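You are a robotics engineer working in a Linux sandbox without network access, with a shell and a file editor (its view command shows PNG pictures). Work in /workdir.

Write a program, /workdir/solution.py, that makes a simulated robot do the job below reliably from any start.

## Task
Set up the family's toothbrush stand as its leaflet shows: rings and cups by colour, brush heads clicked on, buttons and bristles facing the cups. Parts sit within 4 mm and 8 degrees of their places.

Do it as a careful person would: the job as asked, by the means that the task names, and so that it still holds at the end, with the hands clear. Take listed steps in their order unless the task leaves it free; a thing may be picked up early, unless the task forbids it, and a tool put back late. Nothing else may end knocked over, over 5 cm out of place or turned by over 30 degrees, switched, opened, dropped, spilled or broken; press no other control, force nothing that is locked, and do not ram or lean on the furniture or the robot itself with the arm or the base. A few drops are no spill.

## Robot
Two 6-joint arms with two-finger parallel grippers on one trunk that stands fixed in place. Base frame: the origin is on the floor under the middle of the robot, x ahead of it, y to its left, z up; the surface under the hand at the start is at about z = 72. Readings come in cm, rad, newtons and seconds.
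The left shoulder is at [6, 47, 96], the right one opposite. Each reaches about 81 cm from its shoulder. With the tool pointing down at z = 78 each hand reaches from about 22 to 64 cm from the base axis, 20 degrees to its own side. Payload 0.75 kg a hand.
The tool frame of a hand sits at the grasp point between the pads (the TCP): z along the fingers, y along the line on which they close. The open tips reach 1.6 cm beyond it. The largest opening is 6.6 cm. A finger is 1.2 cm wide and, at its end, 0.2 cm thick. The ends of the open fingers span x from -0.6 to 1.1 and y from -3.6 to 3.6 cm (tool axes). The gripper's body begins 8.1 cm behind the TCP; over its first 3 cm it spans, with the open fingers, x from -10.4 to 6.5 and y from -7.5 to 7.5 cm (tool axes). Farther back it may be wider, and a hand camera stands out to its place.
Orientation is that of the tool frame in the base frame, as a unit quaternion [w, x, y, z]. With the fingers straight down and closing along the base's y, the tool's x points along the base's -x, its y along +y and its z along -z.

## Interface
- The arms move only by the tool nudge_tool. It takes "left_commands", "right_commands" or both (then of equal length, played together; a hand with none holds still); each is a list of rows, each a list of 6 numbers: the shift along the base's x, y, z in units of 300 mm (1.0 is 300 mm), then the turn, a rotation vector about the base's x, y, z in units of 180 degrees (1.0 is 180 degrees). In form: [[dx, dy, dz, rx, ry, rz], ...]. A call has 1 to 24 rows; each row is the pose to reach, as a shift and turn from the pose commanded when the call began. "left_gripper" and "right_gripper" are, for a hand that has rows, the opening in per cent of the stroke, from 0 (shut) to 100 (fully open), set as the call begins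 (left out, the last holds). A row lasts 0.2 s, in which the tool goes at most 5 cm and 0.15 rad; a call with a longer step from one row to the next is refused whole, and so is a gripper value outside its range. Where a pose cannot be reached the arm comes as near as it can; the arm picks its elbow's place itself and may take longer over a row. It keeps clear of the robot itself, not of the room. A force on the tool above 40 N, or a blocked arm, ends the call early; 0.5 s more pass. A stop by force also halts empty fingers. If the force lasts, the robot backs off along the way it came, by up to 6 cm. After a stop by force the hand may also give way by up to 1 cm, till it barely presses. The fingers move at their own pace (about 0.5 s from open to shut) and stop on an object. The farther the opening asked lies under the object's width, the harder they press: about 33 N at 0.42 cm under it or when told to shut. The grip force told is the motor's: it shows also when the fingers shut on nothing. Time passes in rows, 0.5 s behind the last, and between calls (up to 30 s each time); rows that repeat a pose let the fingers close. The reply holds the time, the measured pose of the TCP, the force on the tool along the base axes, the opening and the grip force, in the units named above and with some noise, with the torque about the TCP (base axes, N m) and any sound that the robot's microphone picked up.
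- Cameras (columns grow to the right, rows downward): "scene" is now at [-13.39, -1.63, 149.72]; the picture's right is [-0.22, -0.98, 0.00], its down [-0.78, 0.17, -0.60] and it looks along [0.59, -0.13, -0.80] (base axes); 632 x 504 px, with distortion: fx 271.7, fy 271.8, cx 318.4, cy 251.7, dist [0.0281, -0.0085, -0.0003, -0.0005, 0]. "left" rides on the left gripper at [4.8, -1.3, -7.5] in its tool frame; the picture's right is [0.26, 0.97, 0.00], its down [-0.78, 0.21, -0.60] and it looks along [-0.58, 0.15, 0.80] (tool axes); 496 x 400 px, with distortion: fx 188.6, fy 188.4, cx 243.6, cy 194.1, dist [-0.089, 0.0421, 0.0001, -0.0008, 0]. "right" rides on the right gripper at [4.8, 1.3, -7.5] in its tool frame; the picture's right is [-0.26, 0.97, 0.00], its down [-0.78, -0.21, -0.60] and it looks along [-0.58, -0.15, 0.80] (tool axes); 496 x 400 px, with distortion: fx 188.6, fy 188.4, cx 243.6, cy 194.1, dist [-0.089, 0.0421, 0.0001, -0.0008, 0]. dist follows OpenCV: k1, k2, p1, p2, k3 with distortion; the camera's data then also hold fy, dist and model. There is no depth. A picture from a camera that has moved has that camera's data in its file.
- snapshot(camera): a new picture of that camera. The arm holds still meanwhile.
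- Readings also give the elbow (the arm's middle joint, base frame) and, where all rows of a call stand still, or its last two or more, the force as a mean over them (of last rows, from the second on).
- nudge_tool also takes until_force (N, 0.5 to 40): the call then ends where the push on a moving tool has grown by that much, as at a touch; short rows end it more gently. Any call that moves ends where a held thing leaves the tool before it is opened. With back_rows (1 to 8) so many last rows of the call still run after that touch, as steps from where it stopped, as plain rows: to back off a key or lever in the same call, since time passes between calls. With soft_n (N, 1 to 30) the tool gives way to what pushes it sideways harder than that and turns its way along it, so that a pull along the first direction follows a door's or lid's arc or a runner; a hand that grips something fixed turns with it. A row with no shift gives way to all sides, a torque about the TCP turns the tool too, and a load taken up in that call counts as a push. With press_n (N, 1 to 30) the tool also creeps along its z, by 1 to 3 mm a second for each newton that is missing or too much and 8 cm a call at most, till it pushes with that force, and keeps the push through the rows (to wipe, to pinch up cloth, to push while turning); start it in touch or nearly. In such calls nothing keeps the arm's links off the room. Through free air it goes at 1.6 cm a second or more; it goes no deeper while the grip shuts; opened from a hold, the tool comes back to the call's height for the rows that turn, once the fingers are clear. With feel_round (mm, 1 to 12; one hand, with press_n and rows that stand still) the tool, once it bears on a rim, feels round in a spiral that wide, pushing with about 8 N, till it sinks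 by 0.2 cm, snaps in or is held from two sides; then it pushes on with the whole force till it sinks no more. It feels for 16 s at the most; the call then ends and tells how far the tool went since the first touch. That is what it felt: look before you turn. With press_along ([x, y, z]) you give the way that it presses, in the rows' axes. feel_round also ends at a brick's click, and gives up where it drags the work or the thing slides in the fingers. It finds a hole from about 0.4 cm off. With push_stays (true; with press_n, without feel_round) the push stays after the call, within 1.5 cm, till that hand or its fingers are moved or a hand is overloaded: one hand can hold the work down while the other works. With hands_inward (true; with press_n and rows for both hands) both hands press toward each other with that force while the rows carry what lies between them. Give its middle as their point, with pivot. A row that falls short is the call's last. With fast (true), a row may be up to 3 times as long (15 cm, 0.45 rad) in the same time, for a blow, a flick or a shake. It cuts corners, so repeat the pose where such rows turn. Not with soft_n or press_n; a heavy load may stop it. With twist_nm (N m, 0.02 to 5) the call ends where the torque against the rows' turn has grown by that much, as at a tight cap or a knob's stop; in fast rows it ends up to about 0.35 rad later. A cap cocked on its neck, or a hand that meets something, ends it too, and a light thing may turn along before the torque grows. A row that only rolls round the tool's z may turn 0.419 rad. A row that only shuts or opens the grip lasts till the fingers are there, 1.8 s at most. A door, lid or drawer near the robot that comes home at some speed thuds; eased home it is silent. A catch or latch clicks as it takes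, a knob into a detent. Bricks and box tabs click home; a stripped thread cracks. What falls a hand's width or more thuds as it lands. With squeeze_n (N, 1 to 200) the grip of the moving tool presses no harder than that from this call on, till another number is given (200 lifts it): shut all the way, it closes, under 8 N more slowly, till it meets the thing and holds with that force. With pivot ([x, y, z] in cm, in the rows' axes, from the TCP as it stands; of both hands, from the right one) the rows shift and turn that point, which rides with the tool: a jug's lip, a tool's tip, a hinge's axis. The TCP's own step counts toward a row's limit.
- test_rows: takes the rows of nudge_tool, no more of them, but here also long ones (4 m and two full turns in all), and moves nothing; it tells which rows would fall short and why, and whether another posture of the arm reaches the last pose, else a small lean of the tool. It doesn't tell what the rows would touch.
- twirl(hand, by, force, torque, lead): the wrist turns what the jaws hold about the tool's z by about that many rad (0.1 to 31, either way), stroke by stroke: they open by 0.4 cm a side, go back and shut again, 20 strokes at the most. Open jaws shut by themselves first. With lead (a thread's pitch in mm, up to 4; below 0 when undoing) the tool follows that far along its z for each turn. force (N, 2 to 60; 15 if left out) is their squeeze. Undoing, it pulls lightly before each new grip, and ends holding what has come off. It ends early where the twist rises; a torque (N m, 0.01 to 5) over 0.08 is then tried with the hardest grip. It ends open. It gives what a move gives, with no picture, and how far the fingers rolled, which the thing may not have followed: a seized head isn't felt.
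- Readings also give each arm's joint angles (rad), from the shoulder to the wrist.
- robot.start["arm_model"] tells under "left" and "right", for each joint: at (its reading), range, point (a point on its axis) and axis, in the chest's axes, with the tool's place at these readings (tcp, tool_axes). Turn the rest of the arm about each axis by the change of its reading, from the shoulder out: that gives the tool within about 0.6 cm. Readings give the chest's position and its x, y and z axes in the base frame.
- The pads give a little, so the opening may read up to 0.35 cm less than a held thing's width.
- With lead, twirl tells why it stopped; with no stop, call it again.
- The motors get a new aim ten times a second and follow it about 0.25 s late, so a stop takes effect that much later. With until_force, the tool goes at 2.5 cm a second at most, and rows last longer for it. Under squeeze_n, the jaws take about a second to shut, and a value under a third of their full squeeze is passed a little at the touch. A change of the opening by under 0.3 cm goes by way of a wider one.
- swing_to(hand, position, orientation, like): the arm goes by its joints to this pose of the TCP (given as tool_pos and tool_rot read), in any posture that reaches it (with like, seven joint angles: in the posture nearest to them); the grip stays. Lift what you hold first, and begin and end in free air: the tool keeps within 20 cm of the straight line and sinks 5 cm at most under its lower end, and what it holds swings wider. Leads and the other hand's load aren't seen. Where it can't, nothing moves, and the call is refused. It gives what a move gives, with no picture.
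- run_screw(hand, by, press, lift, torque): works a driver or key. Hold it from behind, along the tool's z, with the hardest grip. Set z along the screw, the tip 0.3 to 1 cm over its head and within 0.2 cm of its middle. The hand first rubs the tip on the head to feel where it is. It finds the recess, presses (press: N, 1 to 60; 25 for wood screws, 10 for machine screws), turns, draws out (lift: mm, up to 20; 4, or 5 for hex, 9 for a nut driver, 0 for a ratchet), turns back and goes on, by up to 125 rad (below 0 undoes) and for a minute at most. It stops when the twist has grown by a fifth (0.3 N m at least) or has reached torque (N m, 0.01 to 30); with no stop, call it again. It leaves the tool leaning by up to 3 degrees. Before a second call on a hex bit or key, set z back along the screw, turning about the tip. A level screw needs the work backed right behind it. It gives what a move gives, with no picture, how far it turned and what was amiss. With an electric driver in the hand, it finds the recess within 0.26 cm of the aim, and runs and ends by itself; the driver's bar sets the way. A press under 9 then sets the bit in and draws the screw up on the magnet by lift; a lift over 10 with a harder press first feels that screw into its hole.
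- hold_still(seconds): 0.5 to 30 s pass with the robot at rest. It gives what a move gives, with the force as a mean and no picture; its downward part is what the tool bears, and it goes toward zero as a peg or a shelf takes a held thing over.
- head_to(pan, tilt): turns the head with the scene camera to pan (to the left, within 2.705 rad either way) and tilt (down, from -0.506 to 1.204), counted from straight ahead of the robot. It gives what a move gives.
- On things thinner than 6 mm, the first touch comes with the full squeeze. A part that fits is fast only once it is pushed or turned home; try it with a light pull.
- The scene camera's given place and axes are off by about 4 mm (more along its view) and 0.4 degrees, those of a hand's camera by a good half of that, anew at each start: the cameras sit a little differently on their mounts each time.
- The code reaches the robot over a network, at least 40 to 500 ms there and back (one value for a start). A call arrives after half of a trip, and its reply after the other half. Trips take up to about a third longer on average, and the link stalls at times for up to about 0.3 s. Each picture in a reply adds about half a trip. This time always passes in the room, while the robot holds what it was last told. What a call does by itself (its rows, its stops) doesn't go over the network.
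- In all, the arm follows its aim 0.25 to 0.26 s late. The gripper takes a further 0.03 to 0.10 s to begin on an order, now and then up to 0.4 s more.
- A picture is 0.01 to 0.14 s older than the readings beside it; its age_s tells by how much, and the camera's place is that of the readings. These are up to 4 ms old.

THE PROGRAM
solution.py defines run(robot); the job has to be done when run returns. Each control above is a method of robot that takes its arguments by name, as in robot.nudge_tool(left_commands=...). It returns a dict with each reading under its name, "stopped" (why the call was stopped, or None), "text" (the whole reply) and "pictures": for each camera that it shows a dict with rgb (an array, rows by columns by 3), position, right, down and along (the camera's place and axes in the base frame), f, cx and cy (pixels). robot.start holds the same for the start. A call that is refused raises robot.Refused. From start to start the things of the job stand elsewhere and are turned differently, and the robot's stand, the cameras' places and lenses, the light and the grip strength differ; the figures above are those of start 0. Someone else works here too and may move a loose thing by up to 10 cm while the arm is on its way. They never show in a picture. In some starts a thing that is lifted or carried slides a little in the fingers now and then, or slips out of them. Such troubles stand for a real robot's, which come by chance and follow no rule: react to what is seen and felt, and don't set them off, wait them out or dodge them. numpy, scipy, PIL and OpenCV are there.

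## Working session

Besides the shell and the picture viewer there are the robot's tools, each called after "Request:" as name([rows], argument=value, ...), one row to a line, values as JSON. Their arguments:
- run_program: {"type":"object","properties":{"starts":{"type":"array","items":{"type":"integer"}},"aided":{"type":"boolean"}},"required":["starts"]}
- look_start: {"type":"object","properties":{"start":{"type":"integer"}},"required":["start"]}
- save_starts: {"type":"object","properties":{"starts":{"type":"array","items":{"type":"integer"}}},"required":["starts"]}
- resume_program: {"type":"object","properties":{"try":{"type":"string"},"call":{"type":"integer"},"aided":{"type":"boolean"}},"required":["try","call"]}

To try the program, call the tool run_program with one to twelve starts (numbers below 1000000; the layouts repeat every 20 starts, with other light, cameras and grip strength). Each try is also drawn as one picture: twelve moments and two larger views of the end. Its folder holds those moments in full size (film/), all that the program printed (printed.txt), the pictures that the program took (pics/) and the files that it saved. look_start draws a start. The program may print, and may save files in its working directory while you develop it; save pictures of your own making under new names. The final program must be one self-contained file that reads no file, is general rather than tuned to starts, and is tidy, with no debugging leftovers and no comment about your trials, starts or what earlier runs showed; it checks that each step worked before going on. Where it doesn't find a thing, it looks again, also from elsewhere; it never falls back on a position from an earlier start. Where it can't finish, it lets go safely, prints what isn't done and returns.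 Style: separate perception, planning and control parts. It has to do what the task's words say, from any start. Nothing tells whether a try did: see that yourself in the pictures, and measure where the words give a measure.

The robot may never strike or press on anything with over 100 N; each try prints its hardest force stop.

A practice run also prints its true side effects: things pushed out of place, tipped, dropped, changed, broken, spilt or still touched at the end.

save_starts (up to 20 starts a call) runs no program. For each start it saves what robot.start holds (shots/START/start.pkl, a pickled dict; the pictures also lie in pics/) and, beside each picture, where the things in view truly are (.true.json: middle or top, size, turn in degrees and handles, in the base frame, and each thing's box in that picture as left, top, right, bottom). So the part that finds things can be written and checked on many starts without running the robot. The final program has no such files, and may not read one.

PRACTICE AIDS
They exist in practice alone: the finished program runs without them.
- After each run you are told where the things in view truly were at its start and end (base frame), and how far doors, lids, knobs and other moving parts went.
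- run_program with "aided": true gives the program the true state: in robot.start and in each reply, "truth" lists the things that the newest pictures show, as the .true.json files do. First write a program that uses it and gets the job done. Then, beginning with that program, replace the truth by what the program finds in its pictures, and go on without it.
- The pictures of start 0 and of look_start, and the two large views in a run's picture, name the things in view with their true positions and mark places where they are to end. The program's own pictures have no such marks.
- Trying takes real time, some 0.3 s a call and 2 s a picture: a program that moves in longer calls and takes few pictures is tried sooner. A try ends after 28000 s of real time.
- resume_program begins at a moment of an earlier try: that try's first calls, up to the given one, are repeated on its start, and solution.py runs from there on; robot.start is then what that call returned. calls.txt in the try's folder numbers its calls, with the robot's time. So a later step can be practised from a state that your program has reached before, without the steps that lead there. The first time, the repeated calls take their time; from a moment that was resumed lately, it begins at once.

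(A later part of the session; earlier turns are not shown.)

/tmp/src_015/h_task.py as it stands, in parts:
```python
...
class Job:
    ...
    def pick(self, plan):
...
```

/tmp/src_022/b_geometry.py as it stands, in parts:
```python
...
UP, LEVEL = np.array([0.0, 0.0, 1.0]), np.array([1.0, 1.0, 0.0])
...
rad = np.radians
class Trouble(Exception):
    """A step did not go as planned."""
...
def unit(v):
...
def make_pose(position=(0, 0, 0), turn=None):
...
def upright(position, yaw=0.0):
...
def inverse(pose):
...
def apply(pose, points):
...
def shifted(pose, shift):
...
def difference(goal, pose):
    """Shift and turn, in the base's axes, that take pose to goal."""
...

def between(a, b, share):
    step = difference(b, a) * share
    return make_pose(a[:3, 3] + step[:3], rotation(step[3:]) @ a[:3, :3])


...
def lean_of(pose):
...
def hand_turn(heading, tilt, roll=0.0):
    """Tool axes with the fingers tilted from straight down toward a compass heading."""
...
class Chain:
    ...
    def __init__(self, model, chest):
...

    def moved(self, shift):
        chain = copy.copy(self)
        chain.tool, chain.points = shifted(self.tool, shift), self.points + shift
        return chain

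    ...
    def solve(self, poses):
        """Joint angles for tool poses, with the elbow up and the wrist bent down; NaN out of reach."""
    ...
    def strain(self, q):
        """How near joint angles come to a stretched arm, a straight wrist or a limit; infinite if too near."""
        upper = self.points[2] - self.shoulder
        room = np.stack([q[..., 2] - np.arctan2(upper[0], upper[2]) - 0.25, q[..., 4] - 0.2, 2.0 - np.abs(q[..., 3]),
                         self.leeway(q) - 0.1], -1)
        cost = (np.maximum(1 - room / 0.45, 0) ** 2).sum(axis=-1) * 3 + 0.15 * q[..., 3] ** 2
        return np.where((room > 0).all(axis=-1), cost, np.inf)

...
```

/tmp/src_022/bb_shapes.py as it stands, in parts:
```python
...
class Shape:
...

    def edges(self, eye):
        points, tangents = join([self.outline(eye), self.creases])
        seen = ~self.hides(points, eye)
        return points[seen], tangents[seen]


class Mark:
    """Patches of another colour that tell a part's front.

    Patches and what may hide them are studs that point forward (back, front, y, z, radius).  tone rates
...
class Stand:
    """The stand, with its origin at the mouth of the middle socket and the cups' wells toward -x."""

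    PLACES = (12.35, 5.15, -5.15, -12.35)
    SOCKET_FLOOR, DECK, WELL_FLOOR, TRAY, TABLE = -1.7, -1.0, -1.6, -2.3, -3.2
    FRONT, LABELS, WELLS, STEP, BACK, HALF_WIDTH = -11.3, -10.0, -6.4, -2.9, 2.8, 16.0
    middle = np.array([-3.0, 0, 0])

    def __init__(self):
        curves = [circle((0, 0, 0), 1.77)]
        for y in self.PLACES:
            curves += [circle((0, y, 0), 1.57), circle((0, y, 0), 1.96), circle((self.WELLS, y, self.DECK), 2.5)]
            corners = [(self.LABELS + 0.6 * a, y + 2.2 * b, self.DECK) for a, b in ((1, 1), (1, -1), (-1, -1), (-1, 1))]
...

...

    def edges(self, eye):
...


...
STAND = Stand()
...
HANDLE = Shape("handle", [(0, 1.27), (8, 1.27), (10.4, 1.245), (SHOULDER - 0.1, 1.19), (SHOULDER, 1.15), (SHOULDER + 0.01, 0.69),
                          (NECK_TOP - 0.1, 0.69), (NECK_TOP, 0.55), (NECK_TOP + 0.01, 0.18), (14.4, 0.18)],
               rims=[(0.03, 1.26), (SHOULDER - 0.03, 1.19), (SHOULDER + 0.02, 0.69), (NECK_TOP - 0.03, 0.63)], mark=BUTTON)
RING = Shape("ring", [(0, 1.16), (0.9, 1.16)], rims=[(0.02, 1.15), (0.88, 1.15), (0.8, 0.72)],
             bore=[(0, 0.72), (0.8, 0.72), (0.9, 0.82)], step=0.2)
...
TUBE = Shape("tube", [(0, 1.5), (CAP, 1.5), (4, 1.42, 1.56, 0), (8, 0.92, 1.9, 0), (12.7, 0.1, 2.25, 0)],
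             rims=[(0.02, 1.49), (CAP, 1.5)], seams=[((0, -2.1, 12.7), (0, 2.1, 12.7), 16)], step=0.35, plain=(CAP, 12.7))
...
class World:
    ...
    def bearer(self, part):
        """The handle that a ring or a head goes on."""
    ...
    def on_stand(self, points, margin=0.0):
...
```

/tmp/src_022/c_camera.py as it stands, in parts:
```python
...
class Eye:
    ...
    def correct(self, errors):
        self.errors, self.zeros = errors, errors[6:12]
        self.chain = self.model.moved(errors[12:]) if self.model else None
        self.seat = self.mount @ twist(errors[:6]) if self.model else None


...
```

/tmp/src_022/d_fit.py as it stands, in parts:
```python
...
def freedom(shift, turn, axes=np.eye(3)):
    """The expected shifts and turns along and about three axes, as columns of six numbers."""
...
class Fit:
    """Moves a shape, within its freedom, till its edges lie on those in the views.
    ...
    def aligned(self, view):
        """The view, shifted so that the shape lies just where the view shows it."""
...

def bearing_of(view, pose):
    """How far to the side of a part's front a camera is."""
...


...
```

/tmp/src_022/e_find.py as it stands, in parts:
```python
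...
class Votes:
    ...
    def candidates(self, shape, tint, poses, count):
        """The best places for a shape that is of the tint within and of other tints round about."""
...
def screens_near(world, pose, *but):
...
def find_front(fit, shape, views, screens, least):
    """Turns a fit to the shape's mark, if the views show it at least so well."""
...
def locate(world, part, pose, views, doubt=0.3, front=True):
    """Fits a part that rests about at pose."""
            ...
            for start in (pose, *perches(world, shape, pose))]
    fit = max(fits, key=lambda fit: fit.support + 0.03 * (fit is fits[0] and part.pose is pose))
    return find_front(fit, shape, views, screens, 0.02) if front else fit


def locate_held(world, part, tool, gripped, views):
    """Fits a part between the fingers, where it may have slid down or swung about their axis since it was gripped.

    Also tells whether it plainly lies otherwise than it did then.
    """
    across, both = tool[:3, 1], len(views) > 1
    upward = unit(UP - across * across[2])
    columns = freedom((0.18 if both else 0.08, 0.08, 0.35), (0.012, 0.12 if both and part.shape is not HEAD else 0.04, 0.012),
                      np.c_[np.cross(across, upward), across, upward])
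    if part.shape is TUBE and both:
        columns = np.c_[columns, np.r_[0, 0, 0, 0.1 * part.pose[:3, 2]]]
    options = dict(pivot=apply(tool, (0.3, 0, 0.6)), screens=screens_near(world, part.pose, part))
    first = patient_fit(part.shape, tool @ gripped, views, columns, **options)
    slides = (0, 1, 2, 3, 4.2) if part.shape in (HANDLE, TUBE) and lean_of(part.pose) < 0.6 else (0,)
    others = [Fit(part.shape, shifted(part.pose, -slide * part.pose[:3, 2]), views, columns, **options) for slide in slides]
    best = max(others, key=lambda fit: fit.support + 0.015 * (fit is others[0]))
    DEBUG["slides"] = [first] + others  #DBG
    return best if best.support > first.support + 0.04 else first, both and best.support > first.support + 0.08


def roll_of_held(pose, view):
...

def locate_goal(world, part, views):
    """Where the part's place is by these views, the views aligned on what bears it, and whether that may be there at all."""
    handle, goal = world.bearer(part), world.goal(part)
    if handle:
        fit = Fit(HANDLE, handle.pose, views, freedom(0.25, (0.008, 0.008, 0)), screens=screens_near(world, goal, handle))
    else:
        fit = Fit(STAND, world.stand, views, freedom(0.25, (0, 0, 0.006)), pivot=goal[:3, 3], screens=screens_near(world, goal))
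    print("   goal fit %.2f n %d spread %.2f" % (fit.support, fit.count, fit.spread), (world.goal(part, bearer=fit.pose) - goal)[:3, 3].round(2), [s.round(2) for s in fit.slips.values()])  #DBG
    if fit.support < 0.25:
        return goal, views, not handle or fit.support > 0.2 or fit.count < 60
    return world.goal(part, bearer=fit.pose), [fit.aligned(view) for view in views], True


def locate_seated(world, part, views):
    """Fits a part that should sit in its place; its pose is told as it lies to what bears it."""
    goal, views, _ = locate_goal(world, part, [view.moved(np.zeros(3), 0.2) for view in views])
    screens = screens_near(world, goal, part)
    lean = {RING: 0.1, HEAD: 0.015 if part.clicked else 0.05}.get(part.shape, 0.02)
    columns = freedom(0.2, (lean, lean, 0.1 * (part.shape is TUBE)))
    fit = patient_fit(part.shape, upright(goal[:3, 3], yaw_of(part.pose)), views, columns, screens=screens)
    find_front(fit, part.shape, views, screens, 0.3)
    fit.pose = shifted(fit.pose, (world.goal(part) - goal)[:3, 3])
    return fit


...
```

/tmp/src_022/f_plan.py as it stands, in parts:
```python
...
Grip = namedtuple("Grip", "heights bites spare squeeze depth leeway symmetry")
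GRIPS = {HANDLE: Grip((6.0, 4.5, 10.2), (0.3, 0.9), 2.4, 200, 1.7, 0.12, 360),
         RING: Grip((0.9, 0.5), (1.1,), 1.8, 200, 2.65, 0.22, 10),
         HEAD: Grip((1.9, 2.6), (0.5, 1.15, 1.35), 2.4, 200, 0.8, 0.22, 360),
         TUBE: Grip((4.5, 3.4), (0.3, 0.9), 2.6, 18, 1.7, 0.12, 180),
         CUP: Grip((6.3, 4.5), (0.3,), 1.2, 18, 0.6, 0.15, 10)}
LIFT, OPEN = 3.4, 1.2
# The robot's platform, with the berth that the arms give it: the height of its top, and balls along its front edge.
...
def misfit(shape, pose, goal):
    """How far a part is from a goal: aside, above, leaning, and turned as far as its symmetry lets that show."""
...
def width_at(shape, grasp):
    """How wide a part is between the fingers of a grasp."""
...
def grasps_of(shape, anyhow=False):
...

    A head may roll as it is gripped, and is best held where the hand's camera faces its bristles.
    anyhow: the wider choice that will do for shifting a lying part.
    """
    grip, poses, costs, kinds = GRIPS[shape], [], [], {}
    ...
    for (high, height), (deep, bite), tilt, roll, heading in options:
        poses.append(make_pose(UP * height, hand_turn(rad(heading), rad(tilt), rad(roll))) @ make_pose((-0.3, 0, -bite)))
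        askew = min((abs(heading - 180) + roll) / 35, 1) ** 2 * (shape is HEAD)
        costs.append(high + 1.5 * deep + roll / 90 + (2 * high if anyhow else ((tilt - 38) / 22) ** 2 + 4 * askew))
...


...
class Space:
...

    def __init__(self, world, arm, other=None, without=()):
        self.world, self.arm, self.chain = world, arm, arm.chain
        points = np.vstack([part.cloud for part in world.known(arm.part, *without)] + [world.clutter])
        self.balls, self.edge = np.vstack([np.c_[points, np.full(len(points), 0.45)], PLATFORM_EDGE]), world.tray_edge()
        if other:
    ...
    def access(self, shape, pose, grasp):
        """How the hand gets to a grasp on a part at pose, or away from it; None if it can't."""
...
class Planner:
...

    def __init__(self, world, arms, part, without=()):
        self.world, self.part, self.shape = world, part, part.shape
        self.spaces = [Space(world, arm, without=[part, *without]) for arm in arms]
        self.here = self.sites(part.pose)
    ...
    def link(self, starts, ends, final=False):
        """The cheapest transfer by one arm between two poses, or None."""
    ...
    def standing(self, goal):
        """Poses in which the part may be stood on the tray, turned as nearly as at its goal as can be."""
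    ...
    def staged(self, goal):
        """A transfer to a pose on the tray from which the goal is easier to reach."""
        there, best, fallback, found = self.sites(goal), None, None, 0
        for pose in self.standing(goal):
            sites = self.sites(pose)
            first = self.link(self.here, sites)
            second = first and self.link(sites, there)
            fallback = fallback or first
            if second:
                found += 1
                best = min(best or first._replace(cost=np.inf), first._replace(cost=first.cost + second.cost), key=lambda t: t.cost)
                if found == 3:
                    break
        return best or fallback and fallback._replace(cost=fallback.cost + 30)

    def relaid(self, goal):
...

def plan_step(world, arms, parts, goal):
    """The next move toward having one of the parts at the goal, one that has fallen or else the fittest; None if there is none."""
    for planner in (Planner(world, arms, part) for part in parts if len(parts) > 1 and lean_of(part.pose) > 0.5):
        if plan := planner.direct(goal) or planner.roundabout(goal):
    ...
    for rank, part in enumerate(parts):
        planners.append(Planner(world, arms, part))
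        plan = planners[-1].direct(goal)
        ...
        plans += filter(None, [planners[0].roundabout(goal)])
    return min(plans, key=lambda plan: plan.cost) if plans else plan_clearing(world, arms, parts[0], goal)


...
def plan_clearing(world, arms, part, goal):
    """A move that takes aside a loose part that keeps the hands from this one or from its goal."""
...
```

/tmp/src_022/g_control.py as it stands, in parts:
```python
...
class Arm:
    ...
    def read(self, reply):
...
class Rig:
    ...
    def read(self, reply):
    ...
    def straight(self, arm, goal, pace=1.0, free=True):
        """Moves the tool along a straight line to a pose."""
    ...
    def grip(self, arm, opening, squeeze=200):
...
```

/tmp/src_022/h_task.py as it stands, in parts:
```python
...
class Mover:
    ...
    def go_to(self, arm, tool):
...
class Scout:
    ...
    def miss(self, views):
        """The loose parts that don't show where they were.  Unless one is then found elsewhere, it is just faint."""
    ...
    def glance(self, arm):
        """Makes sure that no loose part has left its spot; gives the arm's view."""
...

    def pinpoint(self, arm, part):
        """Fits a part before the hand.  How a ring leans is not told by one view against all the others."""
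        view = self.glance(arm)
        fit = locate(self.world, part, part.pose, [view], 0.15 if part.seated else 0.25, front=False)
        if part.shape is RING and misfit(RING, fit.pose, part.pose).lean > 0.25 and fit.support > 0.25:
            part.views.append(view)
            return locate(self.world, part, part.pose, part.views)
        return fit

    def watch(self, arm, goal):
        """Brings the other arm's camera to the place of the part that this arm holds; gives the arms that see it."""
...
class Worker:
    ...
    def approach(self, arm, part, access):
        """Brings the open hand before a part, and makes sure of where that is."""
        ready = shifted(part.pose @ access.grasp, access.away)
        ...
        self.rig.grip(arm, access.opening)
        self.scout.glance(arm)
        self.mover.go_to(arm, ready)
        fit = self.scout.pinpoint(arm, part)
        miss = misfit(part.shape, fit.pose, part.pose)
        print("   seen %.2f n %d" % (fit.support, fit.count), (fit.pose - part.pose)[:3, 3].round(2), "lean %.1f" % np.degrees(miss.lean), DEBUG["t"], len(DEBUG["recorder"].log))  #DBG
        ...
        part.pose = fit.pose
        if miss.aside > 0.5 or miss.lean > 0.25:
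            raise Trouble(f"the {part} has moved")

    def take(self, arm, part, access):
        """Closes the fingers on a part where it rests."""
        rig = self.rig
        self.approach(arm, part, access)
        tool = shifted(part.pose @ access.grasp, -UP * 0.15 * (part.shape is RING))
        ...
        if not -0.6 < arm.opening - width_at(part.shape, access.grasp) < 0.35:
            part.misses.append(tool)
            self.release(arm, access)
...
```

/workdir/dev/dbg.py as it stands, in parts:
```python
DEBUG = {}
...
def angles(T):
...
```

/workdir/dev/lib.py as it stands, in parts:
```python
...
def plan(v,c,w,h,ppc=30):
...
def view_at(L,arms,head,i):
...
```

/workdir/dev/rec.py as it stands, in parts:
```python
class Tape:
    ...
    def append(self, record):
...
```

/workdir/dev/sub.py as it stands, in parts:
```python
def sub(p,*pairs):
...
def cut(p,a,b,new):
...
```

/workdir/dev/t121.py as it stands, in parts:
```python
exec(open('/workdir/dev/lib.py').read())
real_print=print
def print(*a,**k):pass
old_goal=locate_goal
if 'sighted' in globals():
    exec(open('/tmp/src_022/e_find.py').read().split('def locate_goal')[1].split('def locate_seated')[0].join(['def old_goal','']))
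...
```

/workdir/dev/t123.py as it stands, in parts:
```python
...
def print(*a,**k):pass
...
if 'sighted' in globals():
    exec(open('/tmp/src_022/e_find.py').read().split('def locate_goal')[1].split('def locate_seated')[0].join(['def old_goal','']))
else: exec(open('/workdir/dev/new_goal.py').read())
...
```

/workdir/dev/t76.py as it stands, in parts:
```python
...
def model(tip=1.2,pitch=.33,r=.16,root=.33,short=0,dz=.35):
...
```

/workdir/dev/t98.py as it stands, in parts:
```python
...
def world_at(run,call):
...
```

```bash
cd /workdir; cat dev/sub.py; cat > /tmp/ed1.py <<'EOF'
exec(open('/workdir/dev/sub.py').read())
# ---- reach
sub('b_geometry.py',
 ('''        cost = (np.maximum(1 - room / 0.45, 0) ** 2).sum(axis=-1) * 3 + 0.15 * q[..., 3] ** 2
        return np.where((room > 0).all(axis=-1), cost, np.inf)''',
  '''        cost = (np.maximum(1 - room / 0.45, 0) ** 2).sum(axis=-1) * 3 + 0.15 * q[..., 3] ** 2 - 60 * np.minimum(room[..., 3], 0)
        return np.where((room > [0, 0, 0, -0.06]).all(axis=-1), cost, np.inf)'''),
 ('''    def moved(self, shift):
        chain = copy.copy(self)
        chain.tool, chain.points = shifted(self.tool, shift), self.points + shift
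''','''    def corrected(self, zeros, shift):
        """The chain on a shifted base, with limits that also hold for joint readings that are off by these zeros."""
        chain = copy.copy(self)
        chain.tool, chain.points = shifted(self.tool, shift), self.points + shift
        chain.limits = self.limits + np.c_[np.maximum(zeros, 0), np.minimum(zeros, 0)]
'''))
sub('c_camera.py',('self.model.moved(errors[12:])','self.model.corrected(self.zeros, errors[12:])'))
sub('f_plan.py',
 ('TUBE: Grip((4.5, 3.4),','TUBE: Grip((4.5, 3.4, 6.0),'),
 ('LIFT, OPEN = 3.4, 1.2','LIFT, OPEN, BERTH = 3.4, 1.2, 0.45'),
 ('''    def __init__(self, world, arm, other=None, without=()):''','''    def __init__(self, world, arm, other=None, without=(), berth=BERTH):'''),
 ('np.full(len(points), 0.45)]','np.full(len(points), berth)]'),
 ('''    def __init__(self, world, arms, part, without=()):''','''    def __init__(self, world, arms, part, without=(), berth=BERTH):'''),
 ('without=[part, *without])','without=[part, *without], berth=berth)'),
 ('''        there, best, fallback, found = self.sites(goal), None, None, 0
        for pose in self.standing(goal):
            sites = self.sites(pose)
            first = self.link(self.here, sites)
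            second = first and self.link(sites, there)
            fallback = fallback or first
            if second:
                found += 1
                best = min(best or first._replace(cost=np.inf), first._replace(cost=first.cost + second.cost), key=lambda t: t.cost)
                if found == 3:
                    break
        return best or fallback and fallback._replace(cost=fallback.cost + 30)
''','''        there, plans = self.sites(goal), []
        for pose in self.standing(goal):
            sites = self.sites(pose)
            first = self.link(self.here, sites)
            second = first and self.link(sites, there)
            plans += [first._replace(cost=first.cost + second.cost)] if second else []
            if len(plans) == 3:
                break
        return min(plans, key=lambda plan: plan.cost, default=None)
'''),
 ('''def plan_step(world, arms, parts, goal):
    """The next move toward having one of the parts at the goal, one that has fallen or else the fittest; None if there is none."""
    for planner in (Planner(world, arms, part) for part in parts''','''def plan_move(world, arms, parts, goal, berth):
    """A move that takes one of the parts toward the goal, one that has fallen or else the fittest; None if there is none."""
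    for planner in (Planner(world, arms, part, berth=berth) for part in parts'''),
 ('planners.append(Planner(world, arms, part))','planners.append(Planner(world, arms, part, berth=berth))'),
 ('''    return min(plans, key=lambda plan: plan.cost) if plans else plan_clearing(world, arms, parts[0], goal)
''','''    return min(plans, key=lambda plan: plan.cost, default=None)


def plan_step(world, arms, parts, goal):
    """The next move toward having one of the parts at the goal; the hand passes close by other things only if it must."""
    return (plan_move(world, arms, parts, goal, BERTH) or plan_move(world, arms, parts, goal, 0.25)
            or plan_clearing(world, arms, parts[0], goal) or plan_move(world, arms, parts, goal, 0.08))
'''),
 # ---- ring grasp
 ('''    A head may roll as it is gripped, and is best held where the hand's camera faces its bristles.
''','''    A head may roll as it is gripped, and is best held where the hand's camera faces its bristles.
    Slanting fingers reach past a ring's middle, lest it dart out of them.
'''),
 ('''        poses.append(make_pose(UP * height, hand_turn(rad(heading), rad(tilt), rad(roll))) @ make_pose((-0.3, 0, -bite)))
''','''        point = (0.55 * np.sin(rad(tilt)) ** 2 * (shape is RING), 0, height)
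        poses.append(upright(0, rad(heading)) @ make_pose(point, hand_turn(0, rad(tilt), rad(roll))) @ make_pose((-0.3, 0, -bite)))
'''))
sub('e_find.py',
 ('''    fit = max(fits, key=lambda fit: fit.support + 0.03 * (fit is fits[0] and part.pose is pose))
    return find_front(fit, shape, views, screens, 0.02) if front else fit
''','''    fit = max(fits, key=lambda fit: fit.support + 0.03 * (fit is fits[0] and part.pose is pose))
    if shape is RING and lean_of(fit.pose) < 0.22 and not world.on_stand(fit.pose[:3, 3], shape.radius):
        level = min(world.stand[2, 3] + np.array([STAND.TRAY, STAND.TABLE]), key=lambda z: abs(z - fit.pose[2, 3]))
        if abs(level - fit.pose[2, 3]) > 0.15 or lean_of(fit.pose) > 0.06:
            start = upright((*apply(fit.pose, shape.middle)[:2], level))
            fit = Fit(shape, start, views, freedom((doubt, doubt, 0.06), (0.01, 0.01, 0)), screens=screens)
    return find_front(fit, shape, views, screens, 0.02) if front else fit


def locate_near(world, part, view):
    """Fits a part before the hand.  How a ring leans is not told by one view against all the others."""
    fit = locate(world, part, part.pose, [view], 0.15 if part.seated else 0.25, front=False)
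    if part.shape is RING and misfit(RING, fit.pose, part.pose).lean > 0.25 and fit.support > 0.25:
        part.views.append(view)
        return locate(world, part, part.pose, part.views)
    return fit


def farther(world, ring, views):
    """How much farther from the last of these views a ring is than the ground under it is thought to be."""
    fit = Fit(RING, ring.pose, views, freedom(0.5, (0.005, 0.005, 0)), screens=screens_near(world, ring.pose, ring))
    ray = unit(ring.middle - views[-1].position)
    return ray * np.clip((fit.pose - ring.pose)[:3, 3] @ ray, 0, 0.5) * (fit.support > 0.55)
'''))
sub('h_task.py',
 ('''    def pinpoint(self, arm, part):
        """Fits a part before the hand.  How a ring leans is not told by one view against all the others."""
        view = self.glance(arm)
        fit = locate(self.world, part, part.pose, [view], 0.15 if part.seated else 0.25, front=False)
        if part.shape is RING and misfit(RING, fit.pose, part.pose).lean > 0.25 and fit.support > 0.25:
            part.views.append(view)
            return locate(self.world, part, part.pose, part.views)
        return fit

''',''),
 ('''"""Brings the open hand before a part, and makes sure of where that is."""''','''"""Brings the open hand before a part, and makes sure of where that is; gives its pose as it lies to the hand."""'''),
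 ('''        self.scout.glance(arm)
        self.mover.go_to(arm, ready)
        fit = self.scout.pinpoint(arm, part)
''','''        views = [self.scout.glance(arm)]
        self.mover.go_to(arm, ready)
        views.append(self.scout.glance(arm))
        fit = locate_near(self.world, part, views[-1])
'''),
 ('''        if miss.aside > 0.5 or miss.lean > 0.25:
            raise Trouble(f"the {part} has moved")
''','''        if miss.aside > 0.7 or miss.lean > 0.25:
            raise Trouble(f"the {part} has moved")
        if part.shape is RING: print("   farther", farther(self.world, part, views).round(2))  #DBG
        return shifted(part.pose, farther(self.world, part, views)) if part.shape is RING else part.pose

    def grasp(self, arm, shape, width):
        """Shuts the fingers, on a ring gently at first; tells whether they then hold something of this width."""
        if shape is RING:
            self.rig.grip(arm, 0, 6)
            print("   gently", arm.opening)  #DBG
            if arm.opening < width - 0.3:
                return False
        self.rig.grip(arm, 0, GRIPS[shape].squeeze)
        return -0.6 < arm.opening - width < 0.35
'''))
cut('h_task.py','''        rig = self.rig
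        self.approach(arm, part, access)''','''            part.misses.append(tool)''','''        pose = self.approach(arm, part, access)
        tool = pose @ access.grasp
        aim = shifted(tool, -UP * 0.25 * (part.shape is RING))
        self.rig.straight(arm, shifted(aim, access.away * 0.25))
        for near_enough in (0, 0.2, 0.35):
            if math.dist(aim[:3, 3], arm.tool[:3, 3]) > near_enough:
                self.rig.straight(arm, aim, 0.5, free=False)
        in_hand = inverse(arm.tool) @ pose
        in_hand[1, 3] = inverse(access.grasp)[1, 3]
        print("   at grasp", (difference(aim, arm.tool)[:3] * 10).round(1))  #DBG
        reached = min(math.dist(each[:3, 3], arm.tool[:3, 3]) for each in (tool, aim)) < 0.4
        held = reached and self.grasp(arm, part.shape, width_at(part.shape, access.grasp))
        print("   gripped", arm.opening, round(width_at(part.shape, access.grasp), 2), (difference(aim, arm.tool)[:3] * 10).round(1), len(DEBUG["recorder"].log))  #DBG
        if not held:
''')
EOF
python3 /tmp/ed1.py; cat src/a_head.py; sed -n '/def take/,/def release/p' src/h_task.py
```

```text
def sub(p,*pairs):
    p='/workdir/src/'+p;s=open(p).read()
    for a,b in pairs:
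        assert s.count(a)==1,(p,a,s.count(a));s=s.replace(a,b)
    open(p,'w').write(s)
def cut(p,a,b,new):
    p='/workdir/src/'+p;s=open(p).read();i=s.index(a);j=s.index(b,i) if b else len(s)
    open(p,'w').write(s[:i]+new+s[j:])
"""Sets up the family toothbrush stand: handles, name rings, brush heads, toothpaste, cups.

Lengths are in cm and angles in rad.  A pose is a 4 x 4 matrix in the base frame.
"""
import copy
import itertools
from collections import Counter, namedtuple
from functools import cache, cached_property

import cv2
import numpy as np
from scipy.spatial import ConvexHull, KDTree
from scipy.spatial.distance import cdist
from scipy.spatial.transform import Rotation

    def take_stock(self, views):
        find_parts(self.world, views)
        self.miss(views[-1:])
        self.rig.thud = False
        for part in self.world.known():
            part.views = best_views(views, part.pose, RING, [self.world], 4) if part.shape is RING and not part.seated else []
        dump(self, "survey")  #DBG

    def miss(self, views):
        """The loose parts that don't show where they were.  Unless one is then found elsewhere, it is just faint."""
        parts = gone(self.world, [part for part in self.world.known() if not part.seated and not part.faint], views)
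        for part in parts:
            part.faint = True
        return parts

    def glance(self, arm):
        """Makes sure that no loose part has left its spot; gives the arm's view."""
        view = self.look(arm)
        for part in self.miss([view, self.look()]):
            raise Doubt(f"the {part} isn't seen where it was")
        return view

    def watch(self, arm, goal):
        """Brings the other arm's camera to the place of the part that this arm holds; gives the arms that see it."""
        other = self.rig.other(arm)
        space, options = plan_watch(self.world, arm, other, goal)
        if not self.mover.visit(other, [q for _, q in options], space):
            return [arm]
        self.open_up(other)
        return [arm, other]

    def inspect(self, parts, front):
        """Close views of parts whose fronts have this bearing."""
        views = []
        for side in (-1, 1):
            options = [(cost + 1.5 * self.mover.parked(arm), arm, q) for arm in self.arms
                       for cost, q in plan_front_view(self.world, arm, parts, front, side)]
            for _, arm, q in sorted(options, key=lambda option: option[0]):
                self.mover.park(self.rig.other(arm))
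                if self.mover.visit(arm, [q]):
                    self.open_up(arm)
                    views.append(self.look(arm))
                    break
        return views

    def study(self, part):
        """Finds finely how a standing part is turned, going round it if its front isn't where it seemed to be."""
        front = yaw_of(part.pose)
        for _ in range(3 if lean_of(part.pose) < 0.2 else 0):
            views = self.inspect([part], front)
            fit = locate(self.world, part, part.pose, views)
            print("   study %.2f mark %.2f views %d" % (fit.support, fit.mark, len(views)), (fit.pose - part.pose)[:3, 3].round(2), "yaw %.1f -> %.1f" % tuple(np.degrees([yaw_of(part.pose), yaw_of(fit.pose)])), DEBUG["t"], len(DEBUG["recorder"].log))  #DBG
            if fit.support < 0.33 and gone(self.world, [part], views):
                raise Doubt(f"the {part} isn't seen where it was")
            shown = fit.support > 0.33 and fit.mark > 0.4
            part.pose = fit.pose if shown else part.pose
            part.studied = shown and abs(wrap(yaw_of(fit.pose) - front)) < rad(30)
            if part.studied:
                return
            front = yaw_of(fit.pose) if shown else front + rad(120)

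    def check(self, part, views=()):
        """Finds out whether a part sits in its place, and how it and those stacked with it are turned."""
        world = self.world
        stack = world.stack(part)
        fronts = [] if part.shape is CUP and len(views) > 1 else self.inspect(stack, yaw_of(world.goal(part)))
        for each in stack if fronts or views else ():
            fit, goal = locate_seated(world, each, fronts + list(views)), world.goal(each)
            print("   seat", each, "%.2f mark %.2f n %d fronts %d" % (fit.support, fit.mark, fit.count, len(fronts)), "aside %.2f above %.2f lean %.1f turn %.1f" % tuple(misfit(each.shape, fit.pose, goal) * np.array([1, 1, 57.3, 57.3])), DEBUG["t"], len(DEBUG["recorder"].log))  #DBG
            trusted = each.seated or each.clicked
            if each.shape.mark and fronts and fit.mark < 0.3 and not trusted:
                fit.pose = fit.pose @ upright((0, 0, 0), rad(120) - misfit(each.shape, fit.pose, goal).turned)
            seen = fit.merit > 0.38 or trusted and (fit.merit > 0.3 or fit.count < 30)
            slack = 1 if not trusted else 2 if each.shape is CUP else 3
            each.seated = seen and sits(each.shape, fit.pose, goal, slack)
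            upheld = each.seated and (each.clicked or each.shape is not HEAD)
            each.pose = upright(goal[:3, 3], yaw_of(fit.pose)) if upheld else fit.pose
            if not each.seated:
                world.unseat(each)
                if not seen:
                    raise Doubt(f"the {each} isn't seen in its place")
                return


class Worker:
    """Picks parts up, and puts them down or in their places."""

    # When a part doesn't go into its place: by how many leeways it is aimed farther along the hand's line of sight.
    HUNT = (0, 0, 1, -1, 2, -2)

    def __init__(self, rig, world, mover, scout):
        self.rig, self.world, self.mover, self.scout = rig, world, mover, scout

    def approach(self, arm, part, access):
        """Brings the open hand before a part, and makes sure of where that is; gives its pose as it lies to the hand."""
        ready = shifted(part.pose @ access.grasp, access.away)
        self.mover.park(self.rig.other(arm))
        self.mover.go_over(arm, ready)
        self.rig.grip(arm, access.opening)
        views = [self.scout.glance(arm)]
        self.mover.go_to(arm, ready)
        views.append(self.scout.glance(arm))
        fit = locate_near(self.world, part, views[-1])
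        miss = misfit(part.shape, fit.pose, part.pose)
        print("   seen %.2f n %d" % (fit.support, fit.count), (fit.pose - part.pose)[:3, 3].round(2), "lean %.1f" % np.degrees(miss.lean), DEBUG["t"], len(DEBUG["recorder"].log))  #DBG
        if fit.support < 0.25 or miss.lean > 0.25 and part.shape is not RING:
            raise Doubt(f"the {part} isn't where it was")
        part.pose = fit.pose
        if miss.aside > 0.7 or miss.lean > 0.25:
            raise Trouble(f"the {part} has moved")
        if part.shape is RING: print("   farther", farther(self.world, part, views).round(2))  #DBG
        return shifted(part.pose, farther(self.world, part, views)) if part.shape is RING else part.pose

    def grasp(self, arm, shape, width):
        """Shuts the fingers, on a ring gently at first; tells whether they then hold something of this width."""
        if shape is RING:
            self.rig.grip(arm, 0, 6)
            print("   gently", arm.opening)  #DBG
            if arm.opening < width - 0.3:
                return False
        self.rig.grip(arm, 0, GRIPS[shape].squeeze)
        return -0.6 < arm.opening - width < 0.35

    def take(self, arm, part, access):
        """Closes the fingers on a part where it rests."""
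        pose = self.approach(arm, part, access)
        tool = pose @ access.grasp
        aim = shifted(tool, -UP * 0.25 * (part.shape is RING))
        self.rig.straight(arm, shifted(aim, access.away * 0.25))
        for near_enough in (0, 0.2, 0.35):
            if math.dist(aim[:3, 3], arm.tool[:3, 3]) > near_enough:
                self.rig.straight(arm, aim, 0.5, free=False)
        in_hand = inverse(arm.tool) @ pose
        in_hand[1, 3] = inverse(access.grasp)[1, 3]
        print("   at grasp", (difference(aim, arm.tool)[:3] * 10).round(1))  #DBG
        reached = min(math.dist(each[:3, 3], arm.tool[:3, 3]) for each in (tool, aim)) < 0.4
        held = reached and self.grasp(arm, part.shape, width_at(part.shape, access.grasp))
        print("   gripped", arm.opening, round(width_at(part.shape, access.grasp), 2), (difference(aim, arm.tool)[:3] * 10).round(1), len(DEBUG["recorder"].log))  #DBG
        if not held:
            part.misses.append(tool)
            self.release(arm, access)
            raise Doubt(f"the {part} wasn't gripped")
        arm.part, arm.in_hand, arm.gripped, part.views = part, in_hand, in_hand, []

    def release(self, arm, access):
```

```bash
cd /workdir; cat > /tmp/ed2.py <<'EOF'
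exec(open('/workdir/dev/sub.py').read())
sub('b_geometry.py',('''def between(a, b, share):''','''def separation(a, b):
    return np.linalg.norm(a[:3, 3] - b[:3, 3])


def between(a, b, share):'''))
sub('h_task.py',('math.dist(aim[:3, 3], arm.tool[:3, 3])','separation(aim, arm.tool)'),
 ('min(math.dist(each[:3, 3], arm.tool[:3, 3]) for each in (tool, aim))','min(separation(tool, arm.tool), separation(aim, arm.tool))'))
sub('e_find.py',('''    if shape is RING and lean_of(fit.pose) < 0.22 and not world.on_stand(fit.pose[:3, 3], shape.radius):
        level = min(world.stand[2, 3] + np.array([STAND.TRAY, STAND.TABLE]), key=lambda z: abs(z - fit.pose[2, 3]))
        if abs(level - fit.pose[2, 3]) > 0.15 or lean_of(fit.pose) > 0.06:
            start = upright((*apply(fit.pose, shape.middle)[:2], level))
            fit = Fit(shape, start, views, freedom((doubt, doubt, 0.06), (0.01, 0.01, 0)), screens=screens)
''','''    level = min(world.stand[2, 3] + np.array([STAND.TRAY, STAND.TABLE]), key=lambda z: abs(z - fit.pose[2, 3]))
    if shape is RING and lean_of(fit.pose) < 0.22 and abs(level - fit.pose[2, 3]) < 0.6:
        flat = upright((*apply(fit.pose, shape.middle)[:2], level))
        fit = Fit(shape, flat, views, freedom((doubt, doubt, 0.06), (0.01, 0.01, 0)), screens=screens)
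'''))
sub('bb_shapes.py',('''    def edges(self, eye):
        return self.creases
''','''    def edges(self, eye):
        return self.creases

    def socket(self, place):
        """The stand with no edges but those of one handle's socket."""
        part, near = copy.copy(self), np.linalg.norm(self.creases[0] - (0, self.PLACES[place], 0), axis=1) < 3
        part.creases = [each[near] for each in self.creases]
        return part
'''))
sub('d_fit.py',('''def bearing_of(view, pose):''','''def triangulate(shape, pose, views, doubts, point, screens):
    """Seeks a shape in each view by itself.  Gives the shift of it that suits them best, and the views aligned on that."""
    sights = []
    for view, doubt in zip(views, doubts):
        ray = unit(point - view.position)
        across = unit(np.cross(ray, UP))
        columns = freedom((0.3, 0.3, 0.1), 0, np.c_[across, np.cross(ray, across), ray])
        near, far = (Fit(shape, pose, [view.moved(0, 0.001)], columns, screens=screens, search=wide) for wide in (False, True))
        fit = far if far.support > near.support + 0.04 else near
        sights.append((np.eye(3) - np.outer(ray, ray), (fit.pose - pose)[:3, 3] * (fit.count > 40 and fit.support > 0.3), doubt ** -2))
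    shift = np.linalg.solve(np.eye(3) / 0.25 ** 2 + sum(flat * weight for flat, _, weight in sights),
                            sum(flat @ offset * weight for flat, offset, weight in sights))
    return shift, [view.moved(flat @ (shift - offset), 0.02) for view, (flat, offset, _) in zip(views, sights)]


def bearing_of(view, pose):'''))
cut('e_find.py','def locate_goal','def locate_seated','''def locate_goal(world, part, views):
    """Where the part's place is by these views, the views aligned on what bears it, and whether that may be there at all."""
    handle, goal = world.bearer(part), world.goal(part)
    point, screens, doubts = goal[:3, 3], screens_near(world, goal, handle), [view.doubt for view in views]
    if handle:
        columns = freedom(0.25, (0.008, 0.008, 0))
        fit = Fit(HANDLE, handle.pose, views, columns, screens=screens)
        shift, moved = triangulate(HANDLE, handle.pose, views, doubts, point, screens)
        other = Fit(HANDLE, shifted(handle.pose, shift), moved, columns, screens=screens, search=False)
        fit, views = (other, moved) if other.support > fit.support + MARGIN else (fit, views)
    else:
        fit = Fit(STAND, world.stand, views, freedom(0.25, (0, 0, 0.006)), pivot=point, screens=screens)
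    print("   goal fit %.2f n %d spread %.2f" % (fit.support, fit.count, fit.spread), (world.goal(part, bearer=fit.pose) - goal)[:3, 3].round(2), [s.round(2) for s in fit.slips.values()], handle and fit is other)  #DBG
    if fit.support < 0.25:
        return goal, views, not handle or fit.support > 0.2 or fit.count < 60
    shift, views = 0, [fit.aligned(view) for view in views]
    if part.shape is HANDLE:
        shift, views = triangulate(STAND.socket(part.place), fit.pose, views, doubts, point, screens)
        print("   socket", shift.round(2))  #DBG
    return shifted(world.goal(part, bearer=fit.pose), shift), views, True


''')
EOF
python3 /tmp/ed2.py; cat dev/lib.py | head -30; ls /tmp/hov_*|wc -l
```

```text
import glob,pickle,sys,time
sys.path.insert(0,'/workdir/dev')
for _f in sorted(glob.glob('/workdir/src/*.py')): exec(compile(open(_f).read(),_f,'exec'))
from mo import montage
DEBUG={}
np.set_printoptions(precision=3,suppress=True,linewidth=170)
def setup(st):
    chest=make_pose(st['chest position'],np.array(st['chest axes']).T)
    chains={s:Chain(st['arm_model'][s],chest) for s in SIDES}
    eyes={s:Eye(st['pictures'][s],chains[s],chains[s].forward(np.array(st['arm_model'][s]['at'])[Chain.JOINTS])) for s in SIDES}
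    eyes['scene']=Eye(st['pictures']['scene'])
    return chains,eyes
def old_views(path,eyes=None):
    L=pickle.load(open(path+'/log.pkl','rb'));V=[]
    for k,s,p,R,r in L:
        if k=='start':
            st=r;last=r;off=p
            if eyes is None: chains,eyes=setup(st)
        if k=='go':last=r
        if k=='snap':
            v=View(r['pictures'][s],eyes[s],None if s=='scene' else np.array(last[s+'_joint angles'])[Chain.JOINTS],last.get(s+'_opening'));v.side=s;V.append(v)
    for s in SIDES:
        W=[v for v in V if v.side==s]
        m=np.percentile([v.rgb.max(2) for v in W],70,axis=0)<85
        for v in W:v.blocked=m
    return st,off,eyes,V
def ortho(v,c,w,h,ppc=60,normal=None):
    """picture resampled on the vertical plane through c facing the camera; returns BGR with cm ticks"""
    c=np.array(c,float);d=v.position-c;d[2]=0;d=unit(d) if normal is None else np.array(normal,float);s=np.cross(UP,d)
    xs=(np.arange(int(w*ppc))-w*ppc/2)/ppc;zs=-(np.arange(int(h*ppc))-h*ppc/2)/ppc
10
```

```bash
cd /workdir; export OMP_NUM_THREADS=1 OPENBLAS_NUM_THREADS=1; sed -i "s/if 'sighted' in globals():/MARGIN=float(os.environ.get('M',0))\nif 1:/; s/^real_print=print/import os\nreal_print=print/" dev/t121.py; time (python3 dev/t121.py handle,ring,head,tube,cup 0 & python3 dev/t121.py handle,ring,head,tube,cup 1; wait); python3 dev/t122.py 2.5
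```

```text
handle 141
  old median [-1.14  0.25 -0.96  0.47] sd [1.23 1.63 1.1  0.04] >2mm 52 >3mm 24
  new median [-0.05 -0.02 -2.36  0.47] sd [0.93 0.88 1.   0.05] >2mm 9 >3mm 3
    ('104', 69, 'handle', 1, 2) [-1.87 -0.4  -0.18  0.48] [-2.26 -1.45 -2.29  0.47] [1.02 1.75 0.17]
    ('108', 108, 'handle', 2, 1) [-1.03  3.38  2.07  0.37] [-0.25  3.11  1.32  0.37] [-0.63 -2.39 -0.82]
    ('105', 63, 'handle', 1, 0) [-2.18  3.75 -0.64  0.46] [-2.68  3.55 -1.63  0.48] [-0.46 -2.73 -0.05]
    ('105', 66, 'handle', 1, 1) [-2.4  -1.85 -3.38  0.46] [-1.7  -1.89 -3.64  0.46] [-0.13  1.91  2.32]
    ('105', 69, 'handle', 1, 2) [-2.58  3.91 -0.15  0.46] [-2.92  3.68 -1.08  0.5 ] [-0.48 -3.25 -0.95]
    ('114', 119, 'handle', 2, 2) [-1.35  0.46  0.88  0.47] [-2.96  0.09  0.95  0.44] [-1.58 -1.19 -0.43]
ring 92
  old median [ 0.21 -0.03 -0.16  0.57] sd [1.01 0.62 1.15 0.06] >2mm 5 >3mm 3
  new median [0.09 0.08 0.44 0.57] sd [0.61 0.64 0.63 0.05] >2mm 0 >3mm 0
head 58
  old median [ 0.71 -0.08 -0.45  0.64] sd [1.33 0.57 1.21 0.08] >2mm 6 >3mm 1
  new median [ 0.73 -0.05 -0.55  0.65] sd [1.33 0.56 0.79 0.08] >2mm 5 >3mm 2
    ('100', 708, 'head', 2, 0) [ 3.41  0.47 -0.78  0.68] [ 3.41  0.47 -0.78  0.68] [-0.83 -0.2  -0.61]
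    ('100', 711, 'head', 2, 1) [ 3.43 -0.19 -0.24  0.72] [ 3.33 -0.22 -0.07  0.71] [-0.99 -0.29 -0.57]
    ('100', 720, 'head', 2, 2) [ 2.9   0.54 -0.38  0.73] [ 2.86  0.53 -0.28  0.72] [-0.99 -0.28 -0.75]
    ('108', 654, 'head', 3, 0) [ 3.4  -0.12 -1.49  0.49] [ 4.25 -0.05 -1.47  0.46] [-2.15  1.44 -0.96]
    ('108', 657, 'head', 3, 1) [ 5.18  0.69 -1.2   0.59] [ 5.97  0.84 -1.8   0.58] [-2.41  1.13 -0.23]
    ('111', 554, 'head', 1, 3) [ 2.61  0.42 -0.84  0.52] [ 2.58  0.42 -0.63  0.52] [-2.13  2.54 -1.17]
tube 21
  old median [-0.82 -0.34 -1.23  0.6 ] sd [0.67 0.91 0.79 0.04] >2mm 1 >3mm 0
  new median [-0.82 -0.34 -1.23  0.6 ] sd [0.67 0.91 0.79 0.04] >2mm 1 >3mm 0
    ('104', 812, 'tube', 0, 0) [-2.22 -1.49 -1.78  0.54] [-2.22 -1.49 -1.78  0.54] [0.23 2.64 1.67]
    ('104', 815, 'tube', 0, 1) [-1.69  2.46 -1.23  0.57] [-1.69  2.46 -1.23  0.57] [ 0.38 -1.27  1.72]
cup 44
  old median [ 0.87  0.26 -2.42  0.53] sd [0.94 0.86 0.85 0.05] >2mm 6 >3mm 0
  new median [ 0.87  0.26 -2.42  0.53] sd [0.94 0.86 0.85 0.05] >2mm 6 >3mm 0
    ('109', 1150, 'cup', 2, 0) [ 3.27 -0.77 -3.23  0.49] [ 3.27 -0.77 -3.23  0.49] [-0.95  1.28  1.23]
    ('109', 1252, 'cup', 3, 0) [ 1.81  2.21 -2.52  0.49] [ 1.81  2.21 -2.52  0.49] [0. 0. 0.]
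    ('114', 815, 'cup', 1, 0) [ 1.28  2.22 -3.72  0.5 ] [ 1.28  2.22 -3.72  0.5 ] [-0.98 -0.85  2.08]
    ('114', 893, 'cup', 0, 1) [ 2.86  1.34 -3.22  0.54] [ 2.86  1.34 -3.22  0.54] [-0.66 -0.73  2.42]
real	1m15.265s
user	2m25.421s
sys	0m1.232s
```

```bash
cd /workdir; export OMP_NUM_THREADS=1 OPENBLAS_NUM_THREADS=1; cat > /tmp/ed3.py <<'EOF'
exec(open('/workdir/dev/sub.py').read())
sub('e_find.py',(' + MARGIN',''),('''        print("   socket", shift.round(2))  #DBG
''','''        shift -= UP * STAND.RIM
        print("   socket", shift.round(2))  #DBG
'''))
sub('bb_shapes.py',('SOCKET_FLOOR, DECK, WELL_FLOOR, TRAY, TABLE = -1.7,','RIM, SOCKET_FLOOR, DECK, WELL_FLOOR, TRAY, TABLE = 0.15, -1.7,'))
EOF
python3 /tmp/ed3.py; cat > dev/t124.py <<'EOF'
exec(open('/workdir/dev/t98.py').read().split("if __name__")[0])
for s,call,shape,place in ((105,633,RING,0),(109,799,TUBE,0),(109,745,TUBE,0)):
    L,arms,head,w=world_at('runs/022_start%d'%s,call);A=list(arms.values())
    P=candidates(w,shape,place);p=P[0]
    if shape is RING:
        idx=[i for i in range(call-60,call) if L[i][0]=='snapshot'][-23:];V=[view_at(L,arms,head,i) for i in idx]
        f=locate(w,p,p.pose,V);print('ring',p.pose[:3,3],f.pose[:3,3],f.support,np.degrees(lean_of(f.pose)),w.stand[2,3]-3.2);p.pose=f.pose
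    for b in (.45,.25,.08):
        t=time.time();plan=plan_move(w,A,P,w.goal(p,place),b)
        print(s,b,plan and (str(plan.part),plan.arm.side,plan.final,round(plan.cost,1),angles(plan.part.pose@plan.pick.grasp),angles(plan.goal@plan.place.grasp),apply(plan.pick.grasp,(.3,0,.3))[2].round(1)),'%.0fs'%(time.time()-t))
EOF
python3 dev/t124.py; cat dev/t103.py | head -40
```

```text
ring [ 31.694 -12.631  71.756] [ 31.634 -12.609  71.915] 0.5538767787854318 0.30856428964663346 72.18007962828189
105 0.45 ('blue ring', 'right', False, np.float64(6.9), 'h170 t15', 'h60 t15', np.float64(1.7)) 4s
105 0.25 ('blue ring', 'right', False, np.float64(6.9), 'h170 t15', 'h60 t15', np.float64(1.7)) 4s
105 0.08 ('blue ring', 'right', False, np.float64(6.9), 'h170 t15', 'h60 t15', np.float64(1.7)) 4s
109 0.45 ('orange tube', 'right', False, np.float64(13.0), 'h-9 t15', 'h-9 t15', np.float64(4.5)) 3s
109 0.25 ('orange tube', 'right', False, np.float64(11.4), 'h1 t25', 'h1 t25', np.float64(4.5)) 2s
109 0.08 ('orange tube', 'right', False, np.float64(10.4), 'h1 t25', 'h1 t25', np.float64(4.5)) 2s
109 0.45 ('orange tube', 'right', False, np.float64(11.7), 'h93 t35', 'h1 t35', np.float64(4.5)) 4s
109 0.25 ('orange tube', 'right', False, np.float64(10.5), 'h93 t35', 'h1 t35', np.float64(4.5)) 4s
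109 0.08 ('orange tube', 'right', False, np.float64(9.8), 'h93 t35', 'h1 t35', np.float64(4.5)) 3s
# closed-loop smoke test of the task logic on a kinematic fake robot, perception stubbed by truth
exec(open('/workdir/dev/t30.py').read().split("if __name__")[0])
exec(open('/workdir/dev/dbg.py').read().split('def angles')[1].join(['def angles','']).split('def dump')[0])
import types
def dump(*a):pass
def setback(j):pass
DEBUG.update(t=0,recorder=types.SimpleNamespace(log=[]))
class Fake:
    class Refused(Exception):pass
    def __init__(s):
        s.start=st;s.q={a.side:a.reading.copy() for a in arms};s.model={a.side:a.model for a in arms};s.open={k:6.6 for k in SIDES};s.aim={k:v.copy() for k,v in s.q.items()};s.t=0;s.heard=None;s.job=None
    def reply(s):
        r=dict(t=s.t,stopped=None,text='',heard=s.heard);s.heard=None
        for k in SIDES:
            if s.job:
                a=s.job.rig.arms[k=='right'];gap=s.aim[k]-a.rest_aim(s.q[k])+a.bias;s.q[k]=s.q[k]+gap-np.clip(gap,-a.PLAY,a.PLAY)
            q=s.q[k];r.update({k+'_joint angles':np.insert(q,2,0),k+'_tool_pos':s.model[k].forward(q)[:3,3],k+'_opening':s.open[k],k+'_contact_force':[0,0,0]})
        return r
    def swing_to(s,hand,position,orientation,like):
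        s.aim[hand]=s.model[hand].refine(make_pose(position,Rotation.from_quat(np.roll(orientation,-1)).as_matrix()),s.q[hand]);return s.reply()
    def nudge_tool(s,**o):
        for k in SIDES:
            if k+'_commands' in o:
                T=s.model[k].forward(s.aim[k]);s.t+=.2*len(o[k+'_commands'])+.5
                for row in o[k+'_commands']:
                    s.aim[k]=s.model[k].refine(make_pose(T[:3,3]+np.array(row[:3])*30,rotation(np.array(row[3:])*np.pi)@T[:3,:3]),s.aim[k]);s.reply()
            if k+'_gripper' in o:s.open[k]=o[k+'_gripper']*.066 or s.width
        return s.reply()
    def snapshot(s,camera):
        p=dict(st['pictures'][camera])
        if camera!='scene':
            a=s.job.rig.arms[camera=='right'];T=a.model.forward(s.q[camera])@a.eye.mount;p.update(position=T[:3,3],right=T[:3,0],down=T[:3,1],along=T[:3,2])
        return dict(pictures={camera:p})
def fit_of(pose):return types.SimpleNamespace(pose=pose.copy(),support=.7,mark=.9,count=100,spread=.1,merit=.88)
rng=np.random.default_rng(0)
locate=lambda w,p,pose,*a,**k:fit_of(pose)
locate_held=lambda w,p,tool,g,v:(fit_of(tool@g),False);DEBUG['slides']=[]
locate_goal=lambda w,p,v:(w.goal(p),v,True)
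locate_seated=lambda w,p,v:fit_of(upright(w.goal(p)[:3,3],yaw_of(p.pose)+rng.normal()*.04))
gone=lambda *a:[]
```

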